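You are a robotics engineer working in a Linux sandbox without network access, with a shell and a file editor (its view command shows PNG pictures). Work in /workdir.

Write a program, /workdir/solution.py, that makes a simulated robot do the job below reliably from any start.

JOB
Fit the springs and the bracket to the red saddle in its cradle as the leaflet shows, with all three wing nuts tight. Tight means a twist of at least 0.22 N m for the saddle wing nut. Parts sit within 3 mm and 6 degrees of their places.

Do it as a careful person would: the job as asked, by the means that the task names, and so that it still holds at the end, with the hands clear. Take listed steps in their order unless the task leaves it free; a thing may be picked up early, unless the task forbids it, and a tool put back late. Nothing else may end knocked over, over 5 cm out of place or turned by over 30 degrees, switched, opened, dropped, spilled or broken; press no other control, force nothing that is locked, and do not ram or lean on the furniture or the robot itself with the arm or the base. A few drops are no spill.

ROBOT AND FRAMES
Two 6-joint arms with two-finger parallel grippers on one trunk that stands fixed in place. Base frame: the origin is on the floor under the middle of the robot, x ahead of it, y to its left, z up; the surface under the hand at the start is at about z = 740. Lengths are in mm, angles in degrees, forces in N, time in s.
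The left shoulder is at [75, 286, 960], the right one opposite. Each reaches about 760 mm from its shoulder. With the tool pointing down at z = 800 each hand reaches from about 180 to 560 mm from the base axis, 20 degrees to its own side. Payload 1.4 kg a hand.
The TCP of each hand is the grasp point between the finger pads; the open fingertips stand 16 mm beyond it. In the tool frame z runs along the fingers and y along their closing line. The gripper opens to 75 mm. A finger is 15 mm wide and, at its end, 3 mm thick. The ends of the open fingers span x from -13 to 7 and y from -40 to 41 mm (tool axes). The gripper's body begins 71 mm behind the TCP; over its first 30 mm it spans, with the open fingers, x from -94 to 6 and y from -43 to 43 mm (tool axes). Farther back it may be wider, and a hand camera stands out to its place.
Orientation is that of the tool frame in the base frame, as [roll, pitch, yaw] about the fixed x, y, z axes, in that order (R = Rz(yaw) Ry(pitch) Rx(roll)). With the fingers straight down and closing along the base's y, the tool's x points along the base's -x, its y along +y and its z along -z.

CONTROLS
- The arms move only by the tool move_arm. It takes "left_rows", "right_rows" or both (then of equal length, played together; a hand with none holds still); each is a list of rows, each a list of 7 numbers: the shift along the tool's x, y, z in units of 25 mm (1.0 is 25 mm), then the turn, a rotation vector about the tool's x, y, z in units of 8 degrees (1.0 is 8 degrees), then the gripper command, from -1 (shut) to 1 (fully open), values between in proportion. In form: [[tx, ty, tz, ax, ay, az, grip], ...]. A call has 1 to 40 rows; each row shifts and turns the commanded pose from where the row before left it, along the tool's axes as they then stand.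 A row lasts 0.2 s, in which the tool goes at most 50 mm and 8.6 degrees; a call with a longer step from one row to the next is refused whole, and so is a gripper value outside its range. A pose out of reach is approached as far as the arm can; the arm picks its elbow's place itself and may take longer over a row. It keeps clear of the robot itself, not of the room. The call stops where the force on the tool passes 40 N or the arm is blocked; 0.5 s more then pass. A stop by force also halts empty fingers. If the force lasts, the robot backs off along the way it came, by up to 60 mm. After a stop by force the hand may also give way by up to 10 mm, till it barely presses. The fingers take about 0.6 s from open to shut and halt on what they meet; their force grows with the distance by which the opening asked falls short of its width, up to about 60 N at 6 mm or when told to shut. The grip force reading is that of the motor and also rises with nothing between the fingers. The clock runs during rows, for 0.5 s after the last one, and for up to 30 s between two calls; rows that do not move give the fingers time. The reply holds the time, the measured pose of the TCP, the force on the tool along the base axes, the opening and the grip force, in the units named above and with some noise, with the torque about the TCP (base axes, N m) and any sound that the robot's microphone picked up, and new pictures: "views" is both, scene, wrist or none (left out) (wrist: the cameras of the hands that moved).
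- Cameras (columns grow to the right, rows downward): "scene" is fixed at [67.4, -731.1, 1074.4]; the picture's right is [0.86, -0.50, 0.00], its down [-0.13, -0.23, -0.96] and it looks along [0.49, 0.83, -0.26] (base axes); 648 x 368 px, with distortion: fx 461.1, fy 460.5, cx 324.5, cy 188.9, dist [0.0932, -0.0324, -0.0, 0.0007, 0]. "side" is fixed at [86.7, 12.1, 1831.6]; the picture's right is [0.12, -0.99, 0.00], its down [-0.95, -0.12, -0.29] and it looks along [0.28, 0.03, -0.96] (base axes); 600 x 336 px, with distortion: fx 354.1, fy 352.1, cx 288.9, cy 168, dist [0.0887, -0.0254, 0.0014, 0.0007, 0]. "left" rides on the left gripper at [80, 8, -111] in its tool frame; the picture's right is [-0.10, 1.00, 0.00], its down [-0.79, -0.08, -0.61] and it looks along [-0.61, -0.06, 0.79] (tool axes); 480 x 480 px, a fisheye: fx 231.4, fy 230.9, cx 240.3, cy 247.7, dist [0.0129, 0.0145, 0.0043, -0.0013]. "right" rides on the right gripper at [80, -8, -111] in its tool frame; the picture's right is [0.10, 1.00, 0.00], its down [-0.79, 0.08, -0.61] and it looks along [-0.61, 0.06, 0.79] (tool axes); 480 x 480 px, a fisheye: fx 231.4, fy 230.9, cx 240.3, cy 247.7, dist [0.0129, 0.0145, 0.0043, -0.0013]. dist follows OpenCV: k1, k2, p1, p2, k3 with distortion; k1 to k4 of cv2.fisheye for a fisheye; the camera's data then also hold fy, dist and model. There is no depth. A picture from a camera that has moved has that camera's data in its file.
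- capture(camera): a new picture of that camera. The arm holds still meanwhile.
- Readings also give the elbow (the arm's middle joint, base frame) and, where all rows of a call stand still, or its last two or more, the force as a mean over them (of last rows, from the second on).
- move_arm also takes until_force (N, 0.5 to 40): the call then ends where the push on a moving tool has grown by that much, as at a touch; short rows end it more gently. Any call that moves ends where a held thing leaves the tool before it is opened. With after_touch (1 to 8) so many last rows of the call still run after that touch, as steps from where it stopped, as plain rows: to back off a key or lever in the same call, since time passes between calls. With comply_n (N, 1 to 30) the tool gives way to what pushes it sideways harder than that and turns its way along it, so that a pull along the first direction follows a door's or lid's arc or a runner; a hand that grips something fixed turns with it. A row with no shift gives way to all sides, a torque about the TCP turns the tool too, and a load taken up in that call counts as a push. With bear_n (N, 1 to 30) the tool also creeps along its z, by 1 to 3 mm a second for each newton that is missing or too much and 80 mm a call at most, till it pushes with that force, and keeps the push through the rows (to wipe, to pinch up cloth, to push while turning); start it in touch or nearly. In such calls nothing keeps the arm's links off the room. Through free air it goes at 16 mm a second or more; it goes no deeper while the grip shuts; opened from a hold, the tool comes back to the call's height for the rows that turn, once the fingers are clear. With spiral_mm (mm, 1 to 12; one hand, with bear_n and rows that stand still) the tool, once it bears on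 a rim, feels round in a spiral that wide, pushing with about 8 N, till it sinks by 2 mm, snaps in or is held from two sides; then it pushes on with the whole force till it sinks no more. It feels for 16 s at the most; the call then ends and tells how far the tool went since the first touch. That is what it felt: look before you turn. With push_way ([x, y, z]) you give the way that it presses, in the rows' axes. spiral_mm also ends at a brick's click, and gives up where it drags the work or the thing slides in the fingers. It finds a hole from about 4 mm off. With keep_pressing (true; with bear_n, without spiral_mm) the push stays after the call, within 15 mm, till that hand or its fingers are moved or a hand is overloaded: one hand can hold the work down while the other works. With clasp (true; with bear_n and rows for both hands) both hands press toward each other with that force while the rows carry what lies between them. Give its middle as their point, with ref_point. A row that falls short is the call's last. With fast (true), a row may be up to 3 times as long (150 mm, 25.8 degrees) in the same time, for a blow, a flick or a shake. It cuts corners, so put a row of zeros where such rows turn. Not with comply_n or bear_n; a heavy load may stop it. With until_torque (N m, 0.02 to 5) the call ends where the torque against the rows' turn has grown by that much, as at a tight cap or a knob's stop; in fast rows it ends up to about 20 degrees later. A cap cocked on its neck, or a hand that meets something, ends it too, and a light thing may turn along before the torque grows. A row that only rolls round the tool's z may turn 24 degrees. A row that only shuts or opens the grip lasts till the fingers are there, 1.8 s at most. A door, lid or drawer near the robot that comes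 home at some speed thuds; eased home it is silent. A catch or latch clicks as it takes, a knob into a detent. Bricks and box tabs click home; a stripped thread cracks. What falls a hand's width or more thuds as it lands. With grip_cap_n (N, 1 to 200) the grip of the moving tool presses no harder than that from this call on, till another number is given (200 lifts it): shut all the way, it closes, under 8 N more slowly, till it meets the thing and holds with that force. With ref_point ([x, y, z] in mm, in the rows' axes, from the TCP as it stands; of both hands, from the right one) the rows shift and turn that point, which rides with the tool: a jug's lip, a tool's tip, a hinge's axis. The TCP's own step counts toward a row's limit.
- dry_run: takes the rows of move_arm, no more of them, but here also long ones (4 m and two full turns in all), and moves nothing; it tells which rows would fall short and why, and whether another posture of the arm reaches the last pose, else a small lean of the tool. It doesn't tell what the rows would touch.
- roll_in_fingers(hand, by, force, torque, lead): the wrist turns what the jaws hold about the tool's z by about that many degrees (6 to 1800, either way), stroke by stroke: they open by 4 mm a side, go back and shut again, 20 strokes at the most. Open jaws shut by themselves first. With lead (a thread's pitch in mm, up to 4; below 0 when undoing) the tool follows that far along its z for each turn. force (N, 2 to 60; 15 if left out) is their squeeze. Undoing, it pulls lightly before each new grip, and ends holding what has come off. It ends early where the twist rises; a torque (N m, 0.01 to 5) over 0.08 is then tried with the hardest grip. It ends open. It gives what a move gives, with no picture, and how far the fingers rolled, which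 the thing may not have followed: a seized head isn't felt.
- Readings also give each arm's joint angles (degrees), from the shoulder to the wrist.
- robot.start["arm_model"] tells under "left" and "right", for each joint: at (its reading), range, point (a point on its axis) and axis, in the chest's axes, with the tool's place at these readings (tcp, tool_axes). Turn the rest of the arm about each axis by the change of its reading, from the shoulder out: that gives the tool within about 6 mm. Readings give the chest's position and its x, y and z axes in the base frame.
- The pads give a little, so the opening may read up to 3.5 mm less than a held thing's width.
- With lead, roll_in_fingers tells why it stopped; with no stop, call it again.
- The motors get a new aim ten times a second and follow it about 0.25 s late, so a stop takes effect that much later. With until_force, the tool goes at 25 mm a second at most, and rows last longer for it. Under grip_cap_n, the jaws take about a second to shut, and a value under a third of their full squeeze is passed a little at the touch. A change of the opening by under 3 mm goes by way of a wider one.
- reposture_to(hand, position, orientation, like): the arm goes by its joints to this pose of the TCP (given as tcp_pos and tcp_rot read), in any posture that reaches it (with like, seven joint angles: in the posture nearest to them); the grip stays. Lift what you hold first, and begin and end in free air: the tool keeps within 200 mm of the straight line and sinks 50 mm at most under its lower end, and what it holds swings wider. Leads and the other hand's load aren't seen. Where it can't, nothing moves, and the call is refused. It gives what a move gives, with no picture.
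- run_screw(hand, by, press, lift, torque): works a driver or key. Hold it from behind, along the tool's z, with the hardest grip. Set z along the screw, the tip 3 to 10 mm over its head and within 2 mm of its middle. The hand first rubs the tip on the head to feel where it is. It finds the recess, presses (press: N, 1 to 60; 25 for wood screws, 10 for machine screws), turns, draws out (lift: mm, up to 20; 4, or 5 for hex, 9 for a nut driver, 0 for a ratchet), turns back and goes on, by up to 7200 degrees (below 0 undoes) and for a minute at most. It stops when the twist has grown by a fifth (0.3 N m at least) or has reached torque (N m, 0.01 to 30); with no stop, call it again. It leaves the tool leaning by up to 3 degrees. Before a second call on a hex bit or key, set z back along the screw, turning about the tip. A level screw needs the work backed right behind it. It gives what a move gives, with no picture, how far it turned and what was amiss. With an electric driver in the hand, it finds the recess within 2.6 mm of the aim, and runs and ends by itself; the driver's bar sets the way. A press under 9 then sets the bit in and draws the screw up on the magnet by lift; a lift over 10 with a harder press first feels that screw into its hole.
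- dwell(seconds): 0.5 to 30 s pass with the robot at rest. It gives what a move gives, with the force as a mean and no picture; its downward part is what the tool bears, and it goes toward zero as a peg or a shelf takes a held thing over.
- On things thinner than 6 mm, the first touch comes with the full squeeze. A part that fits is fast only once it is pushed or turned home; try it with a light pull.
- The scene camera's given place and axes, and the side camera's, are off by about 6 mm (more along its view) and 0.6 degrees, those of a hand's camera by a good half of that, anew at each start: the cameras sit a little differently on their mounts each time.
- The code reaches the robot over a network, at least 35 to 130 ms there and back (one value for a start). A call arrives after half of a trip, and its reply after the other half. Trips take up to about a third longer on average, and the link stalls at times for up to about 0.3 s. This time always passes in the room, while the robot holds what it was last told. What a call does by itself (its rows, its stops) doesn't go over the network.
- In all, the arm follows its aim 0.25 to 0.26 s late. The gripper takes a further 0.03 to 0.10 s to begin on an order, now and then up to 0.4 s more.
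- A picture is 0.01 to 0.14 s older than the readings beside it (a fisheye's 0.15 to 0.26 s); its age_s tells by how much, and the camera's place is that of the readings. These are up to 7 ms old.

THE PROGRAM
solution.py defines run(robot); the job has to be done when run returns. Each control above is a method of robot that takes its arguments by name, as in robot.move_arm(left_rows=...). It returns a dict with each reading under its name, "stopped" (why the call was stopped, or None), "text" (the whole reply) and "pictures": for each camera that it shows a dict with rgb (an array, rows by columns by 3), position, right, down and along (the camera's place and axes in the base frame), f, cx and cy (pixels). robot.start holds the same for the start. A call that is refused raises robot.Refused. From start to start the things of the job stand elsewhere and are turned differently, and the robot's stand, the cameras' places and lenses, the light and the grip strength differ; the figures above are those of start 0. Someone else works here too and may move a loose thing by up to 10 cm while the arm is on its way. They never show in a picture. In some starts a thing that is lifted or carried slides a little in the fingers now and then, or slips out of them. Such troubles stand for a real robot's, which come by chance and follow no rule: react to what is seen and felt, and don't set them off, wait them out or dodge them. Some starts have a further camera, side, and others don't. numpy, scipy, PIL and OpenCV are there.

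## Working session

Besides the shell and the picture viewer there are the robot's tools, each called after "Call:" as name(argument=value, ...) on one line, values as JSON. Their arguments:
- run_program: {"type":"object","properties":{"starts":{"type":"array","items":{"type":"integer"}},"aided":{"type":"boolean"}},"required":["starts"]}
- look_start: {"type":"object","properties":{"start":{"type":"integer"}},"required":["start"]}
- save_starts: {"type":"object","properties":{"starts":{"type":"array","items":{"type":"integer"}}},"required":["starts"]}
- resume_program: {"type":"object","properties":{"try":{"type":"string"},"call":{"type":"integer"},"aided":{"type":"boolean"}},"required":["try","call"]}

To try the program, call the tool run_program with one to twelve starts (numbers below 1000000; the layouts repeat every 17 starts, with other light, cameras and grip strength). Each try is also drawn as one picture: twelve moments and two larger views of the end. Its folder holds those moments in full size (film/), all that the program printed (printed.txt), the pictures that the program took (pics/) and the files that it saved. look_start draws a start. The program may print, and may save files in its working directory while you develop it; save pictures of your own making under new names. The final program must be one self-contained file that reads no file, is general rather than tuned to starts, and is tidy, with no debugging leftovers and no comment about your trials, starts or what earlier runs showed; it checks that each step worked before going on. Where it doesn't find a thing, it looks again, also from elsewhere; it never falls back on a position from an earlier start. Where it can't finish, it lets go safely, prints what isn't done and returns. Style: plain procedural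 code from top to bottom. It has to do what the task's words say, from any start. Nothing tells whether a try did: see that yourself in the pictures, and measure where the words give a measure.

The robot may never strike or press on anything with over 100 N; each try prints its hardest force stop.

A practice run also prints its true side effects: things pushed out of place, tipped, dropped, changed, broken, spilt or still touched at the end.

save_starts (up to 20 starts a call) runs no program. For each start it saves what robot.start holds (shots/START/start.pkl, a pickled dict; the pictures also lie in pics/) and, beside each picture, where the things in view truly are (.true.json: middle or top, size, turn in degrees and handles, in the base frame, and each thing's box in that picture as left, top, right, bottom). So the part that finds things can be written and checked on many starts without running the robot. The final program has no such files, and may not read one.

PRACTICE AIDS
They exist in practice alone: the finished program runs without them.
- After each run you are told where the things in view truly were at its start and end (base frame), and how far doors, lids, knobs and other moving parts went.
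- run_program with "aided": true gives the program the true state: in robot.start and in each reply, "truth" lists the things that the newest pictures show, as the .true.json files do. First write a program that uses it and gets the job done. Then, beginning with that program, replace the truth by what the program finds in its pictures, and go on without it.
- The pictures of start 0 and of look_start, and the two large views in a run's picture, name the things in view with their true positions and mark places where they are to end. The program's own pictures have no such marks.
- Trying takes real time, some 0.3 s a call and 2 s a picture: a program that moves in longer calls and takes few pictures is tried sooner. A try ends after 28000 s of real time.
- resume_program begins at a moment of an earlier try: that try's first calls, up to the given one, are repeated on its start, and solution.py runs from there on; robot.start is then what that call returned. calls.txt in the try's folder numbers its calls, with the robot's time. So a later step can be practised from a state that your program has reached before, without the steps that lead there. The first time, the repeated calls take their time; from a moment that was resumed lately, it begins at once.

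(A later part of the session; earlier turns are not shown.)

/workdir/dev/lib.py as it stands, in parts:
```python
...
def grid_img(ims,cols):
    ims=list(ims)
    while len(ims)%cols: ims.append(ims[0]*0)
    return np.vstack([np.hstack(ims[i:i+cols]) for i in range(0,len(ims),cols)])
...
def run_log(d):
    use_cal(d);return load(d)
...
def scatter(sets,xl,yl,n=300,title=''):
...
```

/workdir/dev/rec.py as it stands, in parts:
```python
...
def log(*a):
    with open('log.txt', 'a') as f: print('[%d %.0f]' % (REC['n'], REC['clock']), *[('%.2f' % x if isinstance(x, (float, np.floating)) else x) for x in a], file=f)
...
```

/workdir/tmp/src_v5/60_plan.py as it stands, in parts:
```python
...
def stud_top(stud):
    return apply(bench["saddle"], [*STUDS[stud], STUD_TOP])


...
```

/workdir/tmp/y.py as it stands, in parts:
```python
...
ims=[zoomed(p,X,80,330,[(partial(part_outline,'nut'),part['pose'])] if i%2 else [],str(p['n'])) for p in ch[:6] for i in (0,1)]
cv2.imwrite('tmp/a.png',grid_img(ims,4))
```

Call:
run_program(starts=[256,257,258,260,262,263,264,265,266,267,268,269], aided=true)

```text
start 256: the program ran to its end; ended at 2962 s after 1354 calls; force stops 0; side effects: none; picture: runs/017_start256/film.png
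truly, at the start (base frame, mm): rubber pad middle [357.0, -148.0, 751.0], turned 176.0 degrees; saddle washer middle [420.0, -111.0, 750.0], turned -80.0 degrees; rubber pad middle [365.0, -13.0, 746.0], turned -18.0 degrees; saddle washer middle [524.0, -209.0, 750.0], turned -62.0 degrees; rubber pad middle [381.0, 94.0, 746.0], turned 12.0 degrees; saddle washer middle [570.0, -147.0, 750.0], turned -110.0 degrees; coil spring middle [751.0, -185.0, 760.0], turned 8.0 degrees; spring cup middle [565.0, -336.0, 745.0], turned 69.0 degrees; coil spring middle [517.0, -115.0, 769.0], turned -151.0 degrees; spring cup middle [508.0, -313.0, 745.0], turned -119.0 degrees; nose spacer middle [503.0, -64.0, 759.0], turned 175.0 degrees; saddle bracket middle [444.0, 466.0, 777.0], turned -95.0 degrees; saddle wing nut middle [360.0, -98.0, 755.0], turned -163.0 degrees; saddle wing nut middle [758.0, -137.0, 751.0], turned -175.0 degrees; saddle wing nut middle [521.0, -257.0, 760.0], turned -153.0 degrees; pedal block middle [495.0, -385.0, 776.0], turned -80.0 degrees
truly, at the end (base frame, mm): rubber pad middle [513.0, 19.0, 764.0], turned 134.0 degrees; saddle washer middle [573.0, 202.0, 813.0], turned -52.0 degrees; rubber pad middle [457.0, 203.0, 764.0], turned 12.0 degrees; saddle washer middle [457.0, 203.0, 813.0], turned 105.0 degrees; rubber pad middle [573.0, 202.0, 764.0], turned 25.0 degrees; saddle washer middle [514.0, 19.0, 814.0], turned -112.0 degrees; coil spring middle [457.0, 203.0, 786.0], turned 5.0 degrees; spring cup middle [457.0, 204.0, 804.0], turned -151.0 degrees; coil spring middle [573.0, 201.0, 786.0], turned -155.0 degrees; spring cup middle [573.0, 202.0, 804.0], turned -146.0 degrees; nose spacer middle [513.0, 18.0, 787.0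], turned -74.0 degrees; saddle bracket middle [514.0, 111.0, 846.0], turned -91.0 degrees; saddle wing nut middle [457.0, 203.0, 826.0], turned -37.0 degrees; saddle wing nut middle [514.0, 19.0, 831.0], turned 113.0 degrees; saddle wing nut middle [573.0, 202.0, 826.0], turned 167.0 degrees; knurled nut middle [540.0, -517.0, 874.0], turned -90.0 degrees
Not done: nut on stud 3

start 257: the program ran to its end; ended at 2772 s after 1315 calls; force stops 0; side effects: none; picture: runs/017_start257/film.png
truly, at the start (base frame, mm): rubber pad middle [368.0, 187.0, 746.0], turned -93.0 degrees; saddle washer middle [548.0, -202.0, 750.0], turned -91.0 degrees; rubber pad middle [592.0, -157.0, 755.0], turned -7.0 degrees; saddle washer middle [504.0, -214.0, 750.0], turned -110.0 degrees; rubber pad middle [553.0, -270.0, 755.0], turned 0.0 degrees; saddle washer middle [495.0, -284.0, 750.0], turned -99.0 degrees; coil spring middle [536.0, -123.0, 769.0], turned -23.0 degrees; spring cup middle [362.0, -83.0, 745.0], turned -46.0 degrees; coil spring middle [482.0, -377.0, 760.0], turned 62.0 degrees; spring cup middle [565.0, -325.0, 746.0], turned -72.0 degrees; nose spacer middle [737.0, -270.0, 762.0], turned -144.0 degrees; saddle bracket middle [578.0, 414.0, 777.0], turned -174.0 degrees; saddle wing nut middle [394.0, -372.0, 751.0], turned 109.0 degrees; saddle wing nut middle [367.0, -334.0, 747.0], turned 152.0 degrees; saddle wing nut middle [344.0, -216.0, 751.0], turned -64.0 degrees; pedal block middle [495.0, -435.0, 776.0], turned -80.0 degrees
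truly, at the end (base frame, mm): rubber pad middle [573.0, 151.0, 764.0], turned -165.0 degrees; saddle washer middle [513.0, -32.0, 814.0], turned 86.0 degrees; rubber pad middle [513.0, -33.0, 764.0], turned 60.0 degrees; saddle washer middle [573.0, 151.0, 813.0], turned -99.0 degrees; rubber pad middle [457.0, 152.0, 764.0], turned 115.0 degrees; saddle washer middle [458.0, 152.0, 813.0], turned 8.0 degrees; coil spring middle [573.0, 151.0, 786.0], turned 4.0 degrees; spring cup middle [573.0, 151.0, 804.0], turned 74.0 degrees; coil spring middle [457.0, 151.0, 786.0], turned -137.0 degrees; spring cup middle [457.0, 152.0, 804.0], turned 72.0 degrees; nose spacer middle [513.0, -33.0, 787.0], turned -65.0 degrees; saddle bracket middle [514.0, 60.0, 846.0], turned -91.0 degrees; saddle wing nut middle [457.0, 152.0, 826.0], turned -47.0 degrees; saddle wing nut middle [514.0, -32.0, 826.0], turned 50.0 degrees; saddle wing nut middle [573.0, 151.0, 826.0], turned 158.0 degrees; tail reflector middle [392.0, 560.0, 761.0], turned -90.0 degrees

start 258: the program ran to its end; ended at 2800 s after 1303 calls; force stops 0; side effects: none; picture: runs/017_start258/film.png
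truly, at the start (base frame, mm): rubber pad middle [442.0, -5.0, 746.0], turned -18.0 degrees; saddle washer middle [425.0, -60.0, 756.0], turned -119.0 degrees; rubber pad middle [486.0, -103.0, 755.0], turned 134.0 degrees; saddle washer middle [351.0, -77.0, 750.0], turned -78.0 degrees; rubber pad middle [645.0, -144.0, 753.0], turned -70.0 degrees; saddle washer middle [427.0, -169.0, 754.0], turned -104.0 degrees; coil spring middle [572.0, -210.0, 769.0], turned 46.0 degrees; spring cup middle [501.0, -290.0, 745.0], turned 69.0 degrees; coil spring middle [288.0, -241.0, 754.0], turned 134.0 degrees; spring cup middle [687.0, -57.0, 745.0], turned -60.0 degrees; nose spacer middle [413.0, -262.0, 762.0], turned 94.0 degrees; saddle bracket middle [464.0, 495.0, 777.0], turned -5.0 degrees; saddle wing nut middle [554.0, -100.0, 760.0], turned -146.0 degrees; saddle wing nut middle [325.0, -133.0, 760.0], turned -28.0 degrees; saddle wing nut middle [378.0, 1.0, 749.0], turned 8.0 degrees; red saddle middle [465.0, 189.0, 789.0], turned -90.0 degrees
truly, at the end (base frame, mm): rubber pad middle [524.0, 251.0, 764.0], turned 40.0 degrees; saddle washer middle [463.0, 69.0, 814.0], turned -53.0 degrees; rubber pad middle [408.0, 254.0, 764.0], turned 134.0 degrees; saddle washer middle [524.0, 251.0, 813.0], turned -34.0 degrees; rubber pad middle [463.0, 69.0, 764.0], turned 6.0 degrees; saddle washer middle [408.0, 253.0, 813.0], turned 145.0 degrees; coil spring middle [524.0, 252.0, 786.0], turned 28.0 degrees; spring cup middle [523.0, 252.0, 804.0], turned 131.0 degrees; coil spring middle [408.0, 253.0, 786.0], turned -41.0 degrees; spring cup middle [408.0, 253.0, 804.0], turned 4.0 degrees; nose spacer middle [463.0, 68.0, 787.0], turned -130.0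 degrees; saddle bracket middle [464.0, 161.0, 846.0], turned -91.0 degrees; saddle wing nut middle [408.0, 254.0, 826.0], turned 62.0 degrees; saddle wing nut middle [524.0, 252.0, 826.0], turned 172.0 degrees; saddle wing nut middle [463.0, 69.0, 826.0], turned 50.0 degrees; knurled nut middle [490.0, -467.0, 874.0], turned -90.0 degrees

start 260: the program ran to its end; ended at 2147 s after 950 calls; force stops 0; side effects: none; picture: runs/017_start260/film.png
truly, at the start (base frame, mm): rubber pad middle [313.0, 19.0, 746.0], turned 34.0 degrees; saddle washer middle [469.0, -57.0, 750.0], turned -82.0 degrees; rubber pad middle [365.0, -79.0, 755.0], turned -175.0 degrees; saddle washer middle [413.0, -121.0, 758.0], turned -97.0 degrees; rubber pad middle [618.0, -244.0, 746.0], turned 133.0 degrees; saddle washer middle [357.0, -128.0, 750.0], turned -94.0 degrees; coil spring middle [535.0, 3.0, 762.0], turned -10.0 degrees; spring cup middle [475.0, -155.0, 754.0], turned -108.0 degrees; coil spring middle [465.0, -102.0, 769.0], turned 98.0 degrees; spring cup middle [528.0, -81.0, 754.0], turned 171.0 degrees; nose spacer middle [510.0, -211.0, 771.0], turned 73.0 degrees; saddle bracket middle [413.0, 486.0, 777.0], turned -35.0 degrees; saddle wing nut middle [580.0, -87.0, 760.0], turned -95.0 degrees; saddle wing nut middle [312.0, 107.0, 751.0], turned -71.0 degrees; saddle wing nut middle [697.0, -158.0, 751.0], turned 108.0 degrees; red saddle middle [465.0, 189.0, 789.0], turned -90.0 degrees
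truly, at the end (base frame, mm): rubber pad middle [524.0, 250.0, 764.0], turned -121.0 degrees; saddle washer middle [523.0, 251.0, 813.0], turned -69.0 degrees; rubber pad middle [408.0, 252.0, 764.0], turned -131.0 degrees; saddle washer middle [408.0, 252.0, 813.0], turned -129.0 degrees; rubber pad middle [463.0, 67.0, 764.0], turned -99.0 degrees; saddle washer middle [464.0, 67.0, 814.0], turned 122.0 degrees; coil spring middle [408.0, 252.0, 786.0], turned -170.0 degrees; spring cup middle [408.0, 253.0, 804.0], turned 134.0 degrees; coil spring middle [524.0, 250.0, 786.0], turned 104.0 degrees; spring cup middle [523.0, 250.0, 804.0], turned 170.0 degrees; nose spacer middle [463.0, 67.0, 787.0], turned -81.0 degrees; saddle bracket middle [465.0, 159.0, 846.0], turned -91.0 degrees; saddle wing nut middle [408.0, 252.0, 826.0], turned 74.0 degrees; saddle wing nut middle [524.0, 251.0, 826.0], turned 130.0 degrees; saddle wing nut middle [464.0, 67.0, 826.0], turned -1.0 degrees; knurled nut middle [490.0, -467.0, 874.0], turned -90.0 degrees

start 262: the program ran to its end; ended at 913 s after 365 calls; force stops 0; side effects: none; picture: runs/017_start262/film.png
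truly, at the start (base frame, mm): rubber pad middle [642.0, -152.0, 746.0], turned 84.0 degrees; saddle washer middle [343.0, -22.0, 750.0], turned -83.0 degrees; rubber pad middle [429.0, 12.0, 755.0], turned -13.0 degrees; saddle washer middle [323.0, -82.0, 750.0], turned -90.0 degrees; rubber pad middle [550.0, -188.0, 746.0], turned -17.0 degrees; saddle washer middle [363.0, -116.0, 750.0], turned -82.0 degrees; coil spring middle [635.0, -62.0, 754.0], turned 90.0 degrees; spring cup middle [451.0, -55.0, 754.0], turned -6.0 degrees; coil spring middle [479.0, -204.0, 760.0], turned 165.0 degrees; spring cup middle [277.0, 123.0, 745.0], turned -57.0 degrees; nose spacer middle [682.0, -22.0, 762.0], turned 117.0 degrees; saddle bracket middle [400.0, 553.0, 777.0], turned 18.0 degrees; saddle wing nut middle [274.0, -58.0, 760.0], turned -105.0 degrees; saddle wing nut middle [526.0, -43.0, 760.0], turned -106.0 degrees; saddle wing nut middle [433.0, -108.0, 760.0], turned -27.0 degrees; knurled nut middle [440.0, -483.0, 874.0], turned -90.0 degrees
truly, at the end (base frame, mm): rubber pad middle [356.0, 300.0, 764.0], turned -112.0 degrees; saddle washer middle [343.0, -22.0, 750.0], turned -83.0 degrees; rubber pad middle [472.0, 301.0, 764.0], turned -162.0 degrees; saddle washer middle [323.0, -82.0, 750.0], turned -90.0 degrees; rubber pad middle [345.0, 280.0, 773.0], turned 142.0 degrees; saddle washer middle [363.0, -116.0, 750.0], turned -82.0 degrees; coil spring middle [635.0, -62.0, 754.0], turned 90.0 degrees; spring cup middle [451.0, -55.0, 754.0], turned -6.0 degrees; coil spring middle [479.0, -204.0, 760.0], turned 165.0 degrees; spring cup middle [277.0, 123.0, 745.0], turned -57.0 degrees; nose spacer middle [682.0, -22.0, 762.0],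 turned 117.0 degrees; saddle bracket middle [400.0, 553.0, 777.0], turned 18.0 degrees; saddle wing nut middle [274.0, -58.0, 760.0], turned -105.0 degrees; saddle wing nut middle [526.0, -43.0, 760.0], turned -106.0 degrees; saddle wing nut middle [433.0, -108.0, 760.0], turned -27.0 degrees; knurled nut middle [440.0, -417.0, 874.0], turned -90.0 degrees
Not done: pad on stud 3, spring on stud 1, spring on stud 2, spacer on stud 3, cup on stud 1, cup on stud 2, bracket on stud 3, washer on stud 1, washer on stud 2, washer on stud 3, nut on stud 1, nut on stud 2, nut on stud 3

start 263: the program ran to its end; ended at 2706 s after 1244 calls; force stops 0; side effects: none; picture: runs/017_start263/film.png
truly, at the start (base frame, mm): rubber pad middle [315.0, 12.0, 746.0], turned 152.0 degrees; saddle washer middle [377.0, -70.0, 750.0], turned -89.0 degrees; rubber pad middle [553.0, -78.0, 755.0], turned -7.0 degrees; saddle washer middle [500.0, -157.0, 750.0], turned -101.0 degrees; rubber pad middle [738.0, -82.0, 746.0], turned 145.0 degrees; saddle washer middle [367.0, -154.0, 750.0], turned -85.0 degrees; coil spring middle [697.0, -225.0, 760.0], turned -106.0 degrees; spring cup middle [312.0, 167.0, 745.0], turned 8.0 degrees; coil spring middle [366.0, -295.0, 760.0], turned -166.0 degrees; spring cup middle [479.0, -106.0, 754.0], turned 128.0 degrees; nose spacer middle [634.0, -62.0, 771.0], turned 117.0 degrees; saddle bracket middle [596.0, 503.0, 777.0], turned 2.0 degrees; saddle wing nut middle [295.0, -227.0, 747.0], turned 124.0 degrees; saddle wing nut middle [473.0, -283.0, 751.0], turned -177.0 degrees; saddle wing nut middle [573.0, -155.0, 760.0], turned -86.0 degrees; pedal block middle [445.0, -335.0, 776.0], turned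 -80.0 degrees
truly, at the end (base frame, mm): rubber pad middle [524.0, 250.0, 764.0], turned 4.0 degrees; saddle washer middle [524.0, 251.0, 813.0], turned -40.0 degrees; rubber pad middle [409.0, 252.0, 764.0], turned -7.0 degrees; saddle washer middle [464.0, 67.0, 814.0], turned 118.0 degrees; rubber pad middle [464.0, 67.0, 764.0], turned -159.0 degrees; saddle washer middle [408.0, 251.0, 813.0], turned -80.0 degrees; coil spring middle [408.0, 252.0, 786.0], turned -106.0 degrees; spring cup middle [524.0, 250.0, 804.0], turned -154.0 degrees; coil spring middle [524.0, 250.0, 786.0], turned 10.0 degrees; spring cup middle [408.0, 252.0, 804.0], turned 127.0 degrees; nose spacer middle [463.0, 67.0, 787.0], turned 112.0 degrees; saddle bracket middle [464.0, 159.0, 846.0], turned -91.0 degrees; saddle wing nut middle [464.0, 67.0, 826.0], turned -175.0 degrees; saddle wing nut middle [524.0, 250.0, 826.0], turned -129.0 degrees; saddle wing nut middle [408.0, 252.0, 826.0], turned 43.0 degrees; knurled nut middle [490.0, -467.0, 874.0], turned -90.0 degrees

start 264: the program ran to its end; ended at 2476 s after 1134 calls; force stops 0; side effects: none; picture: runs/017_start264/film.png
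truly, at the start (base frame, mm): rubber pad middle [583.0, -232.0, 755.0], turned -91.0 degrees; saddle washer middle [468.0, -148.0, 750.0], turned -77.0 degrees; rubber pad middle [585.0, -159.0, 755.0], turned 170.0 degrees; saddle washer middle [367.0, -114.0, 750.0], turned -109.0 degrees; rubber pad middle [475.0, -250.0, 755.0], turned -57.0 degrees; saddle washer middle [531.0, -198.0, 750.0], turned -110.0 degrees; coil spring middle [469.0, -193.0, 769.0], turned 84.0 degrees; spring cup middle [536.0, -65.0, 749.0], turned -149.0 degrees; coil spring middle [528.0, -148.0, 769.0], turned -168.0 degrees; spring cup middle [346.0, -335.0, 745.0], turned 59.0 degrees; nose spacer middle [303.0, -230.0, 762.0], turned -73.0 degrees; saddle bracket middle [471.0, 446.0, 777.0], turned 68.0 degrees; saddle wing nut middle [326.0, 104.0, 751.0], turned 4.0 degrees; saddle wing nut middle [717.0, -145.0, 751.0], turned 154.0 degrees; saddle wing nut middle [309.0, 44.0, 751.0], turned -131.0 degrees; red saddle middle [465.0, 139.0, 789.0], turned -90.0 degrees
truly, at the end (base frame, mm): rubber pad middle [408.0, 203.0, 764.0], turned -11.0 degrees; saddle washer middle [409.0, 203.0, 813.0], turned -40.0 degrees; rubber pad middle [463.0, 19.0, 764.0], turned -113.0 degrees; saddle washer middle [524.0, 202.0, 813.0], turned -71.0 degrees; rubber pad middle [524.0, 201.0, 764.0], turned 100.0 degrees; saddle washer middle [463.0, 18.0, 814.0], turned 77.0 degrees; coil spring middle [408.0, 203.0, 786.0], turned -65.0 degrees; spring cup middle [408.0, 204.0, 804.0], turned 3.0 degrees; coil spring middle [524.0, 201.0, 786.0], turned -169.0 degrees; spring cup middle [524.0, 201.0, 804.0], turned 37.0 degrees; nose spacer middle [462.0, 18.0, 787.0], turned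 -105.0 degrees; saddle bracket middle [464.0, 111.0, 846.0], turned -91.0 degrees; saddle wing nut middle [524.0, 202.0, 826.0], turned 74.0 degrees; saddle wing nut middle [463.0, 19.0, 826.0], turned 73.0 degrees; saddle wing nut middle [408.0, 204.0, 826.0], turned -86.0 degrees; knurled nut middle [490.0, -517.0, 874.0], turned -90.0 degrees

start 265: the program ran to its end; ended at 1473 s after 624 calls; force stops 0; side effects: none; picture: runs/017_start265/film.png
truly, at the start (base frame, mm): rubber pad middle [364.0, -16.0, 755.0], turned -17.0 degrees; saddle washer middle [270.0, -42.0, 750.0], turned -82.0 degrees; rubber pad middle [269.0, -220.0, 746.0], turned -2.0 degrees; saddle washer middle [385.0, -102.0, 750.0], turned -105.0 degrees; rubber pad middle [215.0, -34.0, 753.0], turned 170.0 degrees; saddle washer middle [292.0, -128.0, 754.0], turned -103.0 degrees; coil spring middle [543.0, -197.0, 760.0], turned 118.0 degrees; spring cup middle [209.0, 260.0, 745.0], turned 115.0 degrees; coil spring middle [628.0, -16.0, 760.0], turned -154.0 degrees; spring cup middle [455.0, -67.0, 754.0], turned 21.0 degrees; nose spacer middle [458.0, -207.0, 762.0], turned 45.0 degrees; saddle bracket middle [400.0, 598.0, 777.0], turned -175.0 degrees; saddle wing nut middle [229.0, 87.0, 751.0], turned -59.0 degrees; saddle wing nut middle [392.0, -222.0, 751.0], turned -103.0 degrees; saddle wing nut middle [438.0, -10.0, 760.0], turned -146.0 degrees; red saddle middle [365.0, 239.0, 789.0], turned -90.0 degrees
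truly, at the end (base frame, mm): rubber pad middle [423.0, 303.0, 764.0], turned -158.0 degrees; saddle washer middle [308.0, 302.0, 814.0], turned -48.0 degrees; rubber pad middle [307.0, 303.0, 764.0], turned 149.0 degrees; saddle washer middle [423.0, 302.0, 814.0], turned -73.0 degrees; rubber pad middle [365.0, 119.0, 764.0], turned 124.0 degrees; saddle washer middle [286.0, -148.0, 759.0], turned -136.0 degrees; coil spring middle [307.0, 304.0, 786.0], turned 162.0 degrees; spring cup middle [307.0, 303.0, 804.0], turned 55.0 degrees; coil spring middle [422.0, 303.0, 786.0], turned -151.0 degrees; spring cup middle [423.0, 303.0, 804.0], turned 80.0 degrees; nose spacer middle [365.0, 118.0, 787.0], turned -105.0 degrees; saddle bracket middle [365.0, 211.0, 846.0], turned -89.0 degrees; saddle wing nut middle [229.0, 87.0, 751.0], turned -59.0 degrees; saddle wing nut middle [392.0, -222.0, 751.0], turned -103.0 degrees; saddle wing nut middle [438.0, -10.0, 760.0], turned -146.0 degrees; knurled nut middle [390.0, -417.0, 874.0], turned -90.0 degrees
Not done: washer on stud 3, nut on stud 1, nut on stud 2, nut on stud 3

start 266: the program ran to its end; ended at 2674 s after 1281 calls; force stops 1, the hardest at 40 N; side effects: none; picture: runs/017_start266/film.png
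truly, at the start (base frame, mm): rubber pad middle [555.0, -81.0, 755.0], turned 175.0 degrees; saddle washer middle [477.0, -107.0, 750.0], turned -123.0 degrees; rubber pad middle [722.0, -176.0, 746.0], turned 129.0 degrees; saddle washer middle [379.0, -126.0, 750.0], turned -110.0 degrees; rubber pad middle [636.0, -255.0, 746.0], turned 92.0 degrees; saddle washer middle [361.0, -175.0, 750.0], turned -75.0 degrees; coil spring middle [555.0, 3.0, 762.0], turned 64.0 degrees; spring cup middle [705.0, -104.0, 745.0], turned 32.0 degrees; coil spring middle [482.0, -244.0, 754.0], turned 1.0 degrees; spring cup middle [546.0, -263.0, 745.0], turned -62.0 degrees; nose spacer middle [584.0, -144.0, 771.0], turned 170.0 degrees; saddle bracket middle [484.0, 554.0, 777.0], turned 1.0 degrees; saddle wing nut middle [460.0, -292.0, 751.0], turned -173.0 degrees; saddle wing nut middle [311.0, -96.0, 751.0], turned -85.0 degrees; saddle wing nut middle [421.0, -252.0, 751.0], turned -1.0 degrees; red saddle middle [465.0, 189.0, 789.0], turned -90.0 degrees
truly, at the end (base frame, mm): rubber pad middle [523.0, 252.0, 764.0], turned 151.0 degrees; saddle washer middle [407.0, 253.0, 813.0], turned -77.0 degrees; rubber pad middle [406.0, 253.0, 764.0], turned 42.0 degrees; saddle washer middle [522.0, 252.0, 813.0], turned -69.0 degrees; rubber pad middle [463.0, 69.0, 764.0], turned -165.0 degrees; saddle washer middle [463.0, 68.0, 814.0], turned -104.0 degrees; coil spring middle [406.0, 253.0, 786.0], turned 128.0 degrees; spring cup middle [407.0, 253.0, 804.0], turned -32.0 degrees; coil spring middle [522.0, 251.0, 786.0], turned 153.0 degrees; spring cup middle [523.0, 251.0, 804.0], turned -90.0 degrees; nose spacer middle [463.0, 69.0, 787.0], turned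 -169.0 degrees; saddle bracket middle [464.0, 160.0, 846.0], turned -90.0 degrees; saddle wing nut middle [407.0, 253.0, 826.0], turned 121.0 degrees; saddle wing nut middle [464.0, 68.0, 826.0], turned -37.0 degrees; saddle wing nut middle [523.0, 252.0, 826.0], turned -27.0 degrees; knurled nut middle [490.0, -467.0, 874.0], turned -90.0 degrees

start 267: the program ran to its end; ended at 2505 s after 1183 calls; force stops 0; side effects: none; picture: runs/017_start267/film.png
truly, at the start (base frame, mm): rubber pad middle [789.0, -252.0, 746.0], turned 135.0 degrees; saddle washer middle [459.0, -221.0, 750.0], turned -86.0 degrees; rubber pad middle [637.0, -261.0, 755.0], turned 137.0 degrees; saddle washer middle [514.0, -317.0, 750.0], turned -61.0 degrees; rubber pad middle [392.0, -430.0, 746.0], turned -55.0 degrees; saddle washer middle [411.0, -317.0, 750.0], turned -60.0 degrees; coil spring middle [782.0, -323.0, 760.0], turned -144.0 degrees; spring cup middle [374.0, -138.0, 745.0], turned 28.0 degrees; coil spring middle [562.0, -260.0, 769.0], turned 100.0 degrees; spring cup middle [622.0, -320.0, 754.0], turned 70.0 degrees; nose spacer middle [413.0, -231.0, 771.0], turned 77.0 degrees; saddle bracket middle [461.0, 347.0, 777.0], turned -117.0 degrees; saddle wing nut middle [465.0, -434.0, 751.0], turned -46.0 degrees; saddle wing nut middle [382.0, -26.0, 751.0], turned -104.0 degrees; saddle wing nut middle [580.0, -406.0, 751.0], turned -167.0 degrees; pedal block middle [495.0, -485.0, 776.0], turned -80.0 degrees
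truly, at the end (base frame, mm): rubber pad middle [515.0, -82.0, 764.0], turned 55.0 degrees; saddle washer middle [573.0, 101.0, 813.0], turned 179.0 degrees; rubber pad middle [574.0, 101.0, 764.0], turned 169.0 degrees; saddle washer middle [515.0, -82.0, 814.0], turned -60.0 degrees; rubber pad middle [458.0, 102.0, 764.0], turned 6.0 degrees; saddle washer middle [458.0, 102.0, 813.0], turned 90.0 degrees; coil spring middle [459.0, 102.0, 786.0], turned -135.0 degrees; spring cup middle [574.0, 101.0, 804.0], turned 121.0 degrees; coil spring middle [574.0, 101.0, 786.0], turned 58.0 degrees; spring cup middle [458.0, 102.0, 804.0], turned 169.0 degrees; nose spacer middle [514.0, -82.0, 787.0], turned 19.0 degrees; saddle bracket middle [515.0, 9.0, 846.0], turned -91.0 degrees; saddle wing nut middle [515.0, -83.0, 831.0], turned -14.0 degrees; saddle wing nut middle [574.0, 101.0, 826.0], turned 163.0 degrees; saddle wing nut middle [458.0, 102.0, 826.0], turned 45.0 degrees; tail reflector middle [392.0, 510.0, 761.0], turned -90.0 degrees
Not done: nut on stud 3

start 268: the program ran to its end; ended at 3159 s after 1465 calls; force stops 0; side effects: none; picture: runs/017_start268/film.png
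truly, at the start (base frame, mm): rubber pad middle [556.0, -83.0, 755.0], turned -55.0 degrees; saddle washer middle [413.0, -106.0, 750.0], turned -73.0 degrees; rubber pad middle [362.0, 51.0, 746.0], turned 177.0 degrees; saddle washer middle [410.0, -156.0, 750.0], turned -69.0 degrees; rubber pad middle [717.0, -130.0, 746.0], turned -146.0 degrees; saddle washer middle [534.0, -216.0, 750.0], turned -102.0 degrees; coil spring middle [604.0, -321.0, 760.0], turned 123.0 degrees; spring cup middle [348.0, 125.0, 745.0], turned 162.0 degrees; coil spring middle [756.0, -266.0, 760.0], turned 138.0 degrees; spring cup middle [364.0, -30.0, 745.0], turned 83.0 degrees; nose spacer middle [537.0, -138.0, 771.0], turned 151.0 degrees; saddle bracket middle [474.0, 455.0, 777.0], turned -80.0 degrees; saddle wing nut middle [339.0, -129.0, 751.0], turned 54.0 degrees; saddle wing nut middle [543.0, -299.0, 751.0], turned -36.0 degrees; saddle wing nut middle [378.0, -296.0, 751.0], turned 151.0 degrees; pedal block middle [495.0, -385.0, 776.0], turned -80.0 degrees
truly, at the end (base frame, mm): rubber pad middle [457.0, 203.0, 764.0], turned 151.0 degrees; saddle washer middle [573.0, 202.0, 813.0], turned 42.0 degrees; rubber pad middle [573.0, 201.0, 764.0], turned -83.0 degrees; saddle washer middle [457.0, 202.0, 813.0], turned 27.0 degrees; rubber pad middle [513.0, 18.0, 764.0], turned -54.0 degrees; saddle washer middle [513.0, 19.0, 814.0], turned 142.0 degrees; coil spring middle [573.0, 201.0, 786.0], turned -6.0 degrees; spring cup middle [573.0, 202.0, 804.0], turned -147.0 degrees; coil spring middle [457.0, 202.0, 786.0], turned -172.0 degrees; spring cup middle [457.0, 203.0, 804.0], turned -99.0 degrees; nose spacer middle [513.0, 19.0, 787.0],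 turned 131.0 degrees; saddle bracket middle [514.0, 109.0, 845.0], turned -91.0 degrees; saddle wing nut middle [573.0, 202.0, 826.0], turned -4.0 degrees; saddle wing nut middle [513.0, 18.0, 826.0], turned -118.0 degrees; saddle wing nut middle [457.0, 203.0, 826.0], turned 157.0 degrees; knurled nut middle [540.0, -517.0, 874.0], turned -90.0 degrees

start 269: the program ran to its end; ended at 2757 s after 1277 calls; force stops 0; side effects: none; picture: runs/017_start269/film.png
truly, at the start (base frame, mm): rubber pad middle [287.0, -217.0, 746.0], turned -35.0 degrees; saddle washer middle [304.0, -12.0, 750.0], turned -100.0 degrees; rubber pad middle [274.0, 190.0, 746.0], turned 142.0 degrees; saddle washer middle [346.0, -2.0, 755.0], turned -88.0 degrees; rubber pad middle [656.0, -29.0, 746.0], turned -153.0 degrees; saddle washer middle [320.0, -86.0, 750.0], turned -116.0 degrees; coil spring middle [613.0, -189.0, 760.0], turned 32.0 degrees; spring cup middle [545.0, -182.0, 745.0], turned -180.0 degrees; coil spring middle [443.0, -220.0, 760.0], turned -121.0 degrees; spring cup middle [388.0, -216.0, 745.0], turned -172.0 degrees; nose spacer middle [524.0, -43.0, 771.0], turned 108.0 degrees; saddle bracket middle [416.0, 566.0, 777.0], turned 177.0 degrees; saddle wing nut middle [414.0, 48.0, 753.0], turned -51.0 degrees; saddle wing nut middle [264.0, 98.0, 751.0], turned -97.0 degrees; saddle wing nut middle [444.0, -46.0, 760.0], turned 145.0 degrees; pedal block middle [395.0, -285.0, 776.0], turned -80.0 degrees
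truly, at the end (base frame, mm): rubber pad middle [358.0, 303.0, 764.0], turned -76.0 degrees; saddle washer middle [473.0, 301.0, 813.0], turned -68.0 degrees; rubber pad middle [474.0, 301.0, 764.0], turned -6.0 degrees; saddle washer middle [413.0, 117.0, 814.0], turned -120.0 degrees; rubber pad middle [413.0, 118.0, 764.0], turned -53.0 degrees; saddle washer middle [358.0, 303.0, 813.0], turned -87.0 degrees; coil spring middle [358.0, 302.0, 786.0], turned -37.0 degrees; spring cup middle [358.0, 303.0, 804.0], turned -79.0 degrees; coil spring middle [474.0, 301.0, 786.0], turned 136.0 degrees; spring cup middle [474.0, 301.0, 804.0], turned -79.0 degrees; nose spacer middle [413.0, 118.0, 787.0], turned 107.0 degrees; saddle bracket middle [415.0, 211.0, 846.0], turned -91.0 degrees; saddle wing nut middle [414.0, 118.0, 826.0], turned 143.0 degrees; saddle wing nut middle [358.0, 303.0, 826.0], turned 129.0 degrees; saddle wing nut middle [474.0, 301.0, 826.0], turned -58.0 degrees; knurled nut middle [440.0, -483.0, 874.0], turned -90.0 degrees
```

```bash
cd /workdir; for s in 256 267; do echo == $s; n=$(grep -n "PUT ON nut 2" runs/017_start$s/log.txt | head -1 | cut -d: -f1); tail -n +$n runs/017_start$s/log.txt | grep -v "twist" | cut -c1-175 | head -64; done
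```

```text
== 256
[1146 2487] PUT ON nut 2 3.72 [-33.28  59.12  47.45  56.32 -11.57 -33.07]
[1150 2498]   spot nut [ 0.01 -0.41 -0.01] [0.   0.   0.33] sup 0.60 TRUE [0, 0, -1] z837 t1/0
[1150 2498]   saddle [0.63 0.66 0.26] -0.80 sup 0.30
[1156 2506]   landed [-1.13 -0.48 -0.41] [ 2.  -1.8  5.2]
[1157 2508]   turned [-1.55  1.39 -0.97] [-4.1  2.8  1.4] [-0.13 -0.19  0.01]
[1158 2510]   pulled 4.10 [ 0.5 -1.2 -5.6]
[1162 2516] TIGHTEN 2 ('left', 25, np.float64(-66.61943386170367), np.float64(23.38056613829633))
[1167 2531]   stroke 0 w 39.50 39.50 askew 2.48 by 94.48 short -0.36 turns 0.46 [2.22 1.02 2.93] [ 0.3 -0.8  1.1] 0.06
[1171 2540]   stroke 1 w 14.70 14.70 askew -0.25 by 92.81 short -0.45 turns 0.71 [2.26 1.16 5.39] [ 0.2 -1.2  0.3] 0.05
[1175 2549]   stroke 2 w 2.80 2.80 askew 88.60 by 92.12 short -1.41 turns 0.97 [16.16  4.81  9.7 ] [-1.2 -2.6 -0.4] 0.07
[1179 2557]   stroke 3 w 39.90 39.90 askew -0.11 by 88.60 short 0.10 turns 1.22 [2.71 1.1  6.83] [-3.   0.3  0.5] 0.04
[1183 2566]   stroke 4 w 2.80 2.80 askew -0.33 by 91.14 short -0.83 turns 1.47 [7.7  1.93 7.  ] [-4.1 -0.5  0. ] 0.08
[1187 2574]   stroke 5 w 39.90 39.90 askew -0.36 by 88.99 short 0.22 turns 1.72 [4.34 1.05 6.24] [-1.5 -0.5  0.5] 0.03
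[1191 2583]   stroke 6 w 2.80 2.80 askew -0.44 by 90.93 short -0.63 turns 1.97 [8.06 2.45 8.83] [-3.4 -0.5 -0.2] 0.05
[1194 2586] NOT TIGHT TRUE [-1, -1, 0] z819 t0/0
[1194 2586] NOT FITTED nut 2 0.00 TRUE [-1, -1, 0] z819 t0/0
[1194 2586] LOOK [515.22  18.98 822.  ]
[1203 2604] SEARCH nut
[1250 2713] SEARCH nut
[1300 2828]   found nut [466.36 256.78 766.23] tilt 99.81 sup 0.27 area 133.53
[1300 2828] PLAN nut 2 [466.36 256.78 766.23] tilt 99.81 left grip 4.99 lean 50.00 w 41.00 False -25.63
[1300 2828] LOOK [466.36 256.78 766.23]
[1309 2854] SEARCH nut
[1354 2962] LEFT 1
[1354 2962] END real 5260 s, pics 224, cpu 187 s, mem 311 MB
== 267
[1002 2088] PUT ON nut 2 2.88 [ 17.17  48.04  71.23  47.92 -40.29 -75.8 ]
[1005 2099]   spot nut [ 0.62  0.07 -0.11] [-0.02  0.01  2.11] sup 0.73 TRUE [-2, 1, 0] z841 t1/1
[1005 2099]   saddle [-0.28  0.28 -0.02] -0.72 sup 0.70
[1011 2106]   landed [ 0.77 -0.53 -0.64] [ 0.  -1.6  2.8]
[1012 2109]   turned [-0.61 -1.11 -1.12] [-0.2 -0.4  1.9] [ 0.03  0.08 -0.03]
[1013 2111]   pulled 2.23 [ 2.8  1.7 -8.4]
[1017 2117] TIGHTEN 2 ('right', 20, np.float64(-14.294511771104084), np.float64(75.70548822889592))
[1022 2126]   stroke 0 w 3.00 3.00 askew -0.33 by 44.20 short 0.00 turns 0.32 [8.54 5.36 8.78] [ 1.  -2.3 -0.2] 0.11
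[1026 2134]   stroke 1 w 40.00 40.00 askew -0.26 by 89.72 short 0.21 turns 0.57 [1.65 2.62 6.36] [-0.9 -1.5  0.6] 0.04
[1030 2143]   stroke 2 w 2.80 2.80 askew -0.56 by 90.75 short -0.24 turns 0.82 [4.18 7.91 8.83] [ 2.5 -1.4  1.3] 0.03
[1034 2152]   stroke 3 w 39.90 39.90 askew -0.30 by 89.32 short 0.18 turns 1.07 [1.87 2.42 5.95] [-0.9 -1.8 -0.5] 0.05
[1038 2160]   stroke 4 w 3.00 3.00 askew -0.43 by 90.51 short -0.20 turns 1.32 [4.53 6.68 7.84] [-2.5 -1.5 -0.8] 0.08
[1041 2164] NOT TIGHT TRUE [0, -2, -1] z820 t0/0
[1041 2164] NOT FITTED nut 2 0.00 TRUE [0, -2, -1] z820 t0/0
[1041 2164] LOOK [515.67 -81.42 822.  ]
[1051 2189] SEARCH nut
[1094 2287] SEARCH nut
[1140 2395] SEARCH nut
[1183 2505] LEFT 1
[1183 2505] END real 4256 s, pics 192, cpu 140 s, mem 324 MB
```

```bash
cd /workdir && grep -n "tanh(tilts" tmp/src_v4/60_plan.py; cat > dev/strokes.py <<'E'
import sys,re,glob,numpy as np
np.set_printoptions(suppress=True,precision=1)
def vec(l,i=1): return np.array(re.findall(r'\[([^\]]*)\]',l)[i].replace(',',' ').split(),float)
for d in sorted(sum((glob.glob(f'runs/{a}*') for a in sys.argv[1:]),[])):
    for l in open(d+'/log.txt'):
        if 'TIGHTEN' in l: w=l.replace(',',' ').split();head=(w[3],w[4][2],w[5]);S=[];T=[]
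        elif '  stroke' in l: S.append((float(l.split()[5]),*vec(l)))
        elif ' twist' in l: T.append((float(l.split()[4]),vec(l)[2]))
        elif 'TIGHT ' in l:
            if S:
                S=np.array(S);h=(S[:,0]>10)&(S[:,0]<25);g=S[:,0]>30
                print(d[-3:],*head,'n',len(S),'thin',(S[:,0]<10).sum(),'hub',S[h].mean(0) if h.any() else '','wing',S[g,1:].mean(0) if g.any() else '','NOT'*('NOT' in l))
            else: print(d[-3:],*head,'recheck',len(T),[t[1] for t in T[:4]],T[-1])
E
python dev/strokes.py 017; python dev/strokes.py 015 | grep -v " 15 n"
```

```text
256 0 l 25 n 25 thin 1 hub [15.5  0.3  0.4  3.6] wing [0.9 0.5 4.2] 
256 1 l 15 n 12 thin 0 hub [16.   0.4  0.5  1.6] wing  
256 2 l 25 n 7 thin 3 hub [14.7  2.3  1.2  5.4] wing [3.1 1.1 5.3] NOT
257 0 l 25 n 24 thin 0 hub [15.7  0.1  0.9  0.3] wing [ 0.3  1.2 -0.1] 
257 1 l 15 n 11 thin 0 hub  wing [-0.4 -0.5  0. ] 
257 2 r 20 n 22 thin 0 hub [15.8  1.2  1.6  2.6] wing [1.1 1.3 2. ] 
257 0 l 30 recheck 33 [np.float64(0.18), np.float64(0.18), np.float64(0.2), np.float64(0.23)] (-37.19, np.float64(0.46))
257 1 l 15 recheck 7 [np.float64(0.15), np.float64(0.34), np.float64(0.42), np.float64(0.42)] (-5.59, np.float64(0.54))
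258 0 l 15 n 13 thin 0 hub [19.4 -1.1  1.9 -2.6] wing [-0.4 -0.8  0.5] 
258 1 l 15 n 14 thin 0 hub [15.9 -0.9  0.1  1.2] wing [-1.9 -1.5 -0. ] 
258 2 l 15 n 12 thin 0 hub [16.  -0.5  0.7  1.6] wing  
258 0 l 15 n 2 thin 0 hub [16.  -0.4 -0.7  0. ] wing  
258 1 l 15 recheck 4 [np.float64(0.19), np.float64(0.27), np.float64(0.41), np.float64(0.48)] (-1.84, np.float64(0.48))
260 0 l 15 n 11 thin 0 hub  wing [-0.7  0.3  1.3] 
260 1 l 15 n 12 thin 0 hub [16.  -0.9 -0.7 -1.4] wing  
260 2 l 15 n 11 thin 0 hub  wing [-1.3 -1.5 -0.9] 
260 0 l 15 recheck 8 [np.float64(0.16), np.float64(0.24), np.float64(0.36), np.float64(0.37)] (-6.82, np.float64(0.46))
260 1 l 15 recheck 6 [np.float64(0.21), np.float64(0.3), np.float64(0.38), np.float64(0.42)] (-4.18, np.float64(0.46))
263 0 l 15 n 11 thin 0 hub  wing [0.  0.7 0.6] 
263 1 l 15 n 12 thin 0 hub [15.8 -0.7  1.   0.2] wing  
263 2 l 15 n 12 thin 0 hub  wing [ 0.5 -0.3  1.3] 
263 0 l 15 recheck 10 [np.float64(0.16), np.float64(0.23), np.float64(0.28), np.float64(0.39)] (-8.96, np.float64(0.46))
263 1 l 15 recheck 5 [np.float64(0.16), np.float64(0.31), np.float64(0.38), np.float64(0.45)] (-2.98, np.float64(0.5))
264 0 l 25 n 24 thin 0 hub [16.3  1.3  1.5 -0. ] wing [0.7 1.9 0.4] 
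264 1 l 15 n 12 thin 0 hub [15.9 -0.   1.   0.9] wing [-0.9  0.6 -1.3] 
264 2 l 15 n 11 thin 0 hub [16.1  0.9  0.8 -0.5] wing  
264 0 l 25 recheck 32 [np.float64(0.18), np.float64(0.19), np.float64(0.24), np.float64(0.29)] (-35.73, np.float64(0.53))
264 1 l 15 recheck 8 [np.float64(0.18), np.float64(0.34), np.float64(0.4), np.float64(0.44)] (-6.63, np.float64(0.47))
266 0 l 25 n 23 thin 0 hub [16.   0.1 -0.2 -1.2] wing [ 0.2 -0.2 -0.7] 
266 1 l 15 n 11 thin 0 hub [16.  -0.9 -0.   0.7] wing  
266 2 l 15 n 11 thin 0 hub  wing [-0.2 -0.4 -0.2] 
266 0 l 25 recheck 32 [np.float64(0.18), np.float64(0.22), np.float64(0.26), np.float64(0.29)] (-35.64, np.float64(0.47))
266 1 l 15 recheck 7 [np.float64(0.14), np.float64(0.33), np.float64(0.42), np.float64(0.36)] (-5.81, np.float64(0.48))
267 0 l 30 n 25 thin 0 hub [15.8  0.6  0.5  1.1] wing [0.3 0.4 0.8] 
267 1 l 15 n 11 thin 0 hub [15.9 -0.6 -0.6 -0.1] wing  
267 2 r 20 n 5 thin 3 hub  wing [1.8 2.5 6.2] NOT
268 0 l 30 n 23 thin 0 hub [15.8 -0.8  1.7 -2. ] wing [-0.3  1.9 -2.4] 
268 1 l 15 n 15 thin 0 hub  wing [-0.7  0.9  0.5] 
268 2 l 35 n 22 thin 0 hub [16.  -0.5  0.8 -0.5] wing [-0.4  0.7 -0. ] 
268 0 l 30 recheck 9 [np.float64(0.23), np.float64(0.33), np.float64(0.37), np.float64(0.42)] (-8.15, np.float64(0.5))
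268 1 l 15 recheck 22 [np.float64(0.17), np.float64(0.37), np.float64(0.3), np.float64(0.26)] (-23.25, np.float64(0.46))
269 0 l 15 n 14 thin 0 hub [15.4  0.5  0.5  0.5] wing  
269 1 l 15 n 12 thin 0 hub [15.9 -0.   1.  -1. ] wing  
269 2 l 10 n 15 thin 1 hub [15.9  1.2  0.9 -2. ] wing  
269 0 l 15 recheck 7 [np.float64(0.16), np.float64(0.26), np.float64(0.38), np.float64(0.38)] (-5.21, np.float64(0.55))
269 1 l 15 recheck 6 [np.float64(0.19), np.float64(0.34), np.float64(0.4), np.float64(0.44)] (-3.81, np.float64(0.5))
238 0 l 25 n 25 thin 0 hub [14.9  0.2  1.5 -1. ] wing [ 0.8  1.5 -1. ] 
238 1 l 10 n 12 thin 0 hub [15.2 -1.5  1.2 -1.4] wing  
238 2 l 20 n 23 thin 0 hub [16.  -0.8 -0.7 -0.2] wing [-0.9 -0.8  0.1] 
240 0 l 30 n 24 thin 1 hub [15.5 -0.1  1.7  0.5] wing [-0.3  1.7 -0.8] 
240 2 r 20 n 23 thin 0 hub [15.9  0.5  0.6  1.4] wing [0.5 0.8 0.4] 
242 0 l 25 n 22 thin 0 hub [15.7  0.2  1.4 -0.5] wing [-0.1  1.1 -0.7] 
242 1 l 10 n 11 thin 0 hub  wing [-1.5  0.9 -0.4] 
242 2 l 20 n 24 thin 0 hub [15.8  1.   0.8 -1. ] wing [ 1.2  0.6 -0.9] 
247 0 l 20 n 24 thin 0 hub [15.9 -1.1  0.2  0.9] wing [-1.1  0.1  1.1] 
250 0 l 30 n 24 thin 0 hub [15.9  0.8  0.1  4.8] wing [1.2 0.2 4.7] 
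250 2 r 20 n 23 thin 0 hub [15.9  0.4  1.4  2.2] wing [0.4 1.8 2.8] 
254 0 l 20 n 23 thin 0 hub [15.8 -1.8  1.   0.3] wing [-2.3  0.9  0.1] 
```

```bash
cd /workdir && export OMP_NUM_THREADS=1 OPENBLAS_NUM_THREADS=1 && rm -f tmp/a.png && cat > dev/twists.py <<'E'
import sys,re;sys.path.insert(0,'dev')
from lib import *
def vec(l,i=1): return np.array(re.findall(r'\[([^\]]*)\]',l)[i].replace(',',' ').split(),float)
ims=[]
for d in sorted(sum((glob.glob(f'runs/{a}*') for a in sys.argv[1:]),[])):
    if 'RECHECK' not in open(d+'/log.txt').read(): continue
    L=run_log(d[5:]);TR={e['n']:e['truth'] for e in L if e['kind']=='pic'};del L;C={}
    for l in open(d+'/log.txt'):
        if 'TIGHTEN' in l: w=l.replace(',',' ').split();stud=int(w[3]);tilt=w[5];T=[]
        elif ' twist' in l: T.append(vec(l)[2]);W=float(l.split()[-1])
        elif 'TIGHT ' in l:
            t=min((t for t in TR[int(l[1:].split()[0])] if 'wing nut' in t['name']),key=lambda t:np.linalg.norm(t['centre']-stud_top(stud)))
            C.setdefault(stud,[]).append((T,W,t['yaw'],tilt))
    for stud in (0,1):
        (a,wa,ya,tilt),(b,wb,yb,_)=C[stud][-2:]
        ims.append(scatter([(1.2*np.arange(len(a)),a),([],[]),(1.2*(len(a)+np.arange(len(b))),b)],(0,110),(0,.7),320,f'{d[-3:]} s{stud} t{tilt} w{wa:.0f},{wb:.0f} nut turned {(ya-yb)%180:.0f}'))
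cv2.imwrite('tmp/a.png',grid_img(ims,4))
E
python dev/twists.py 017
```

```text
(no output)
```

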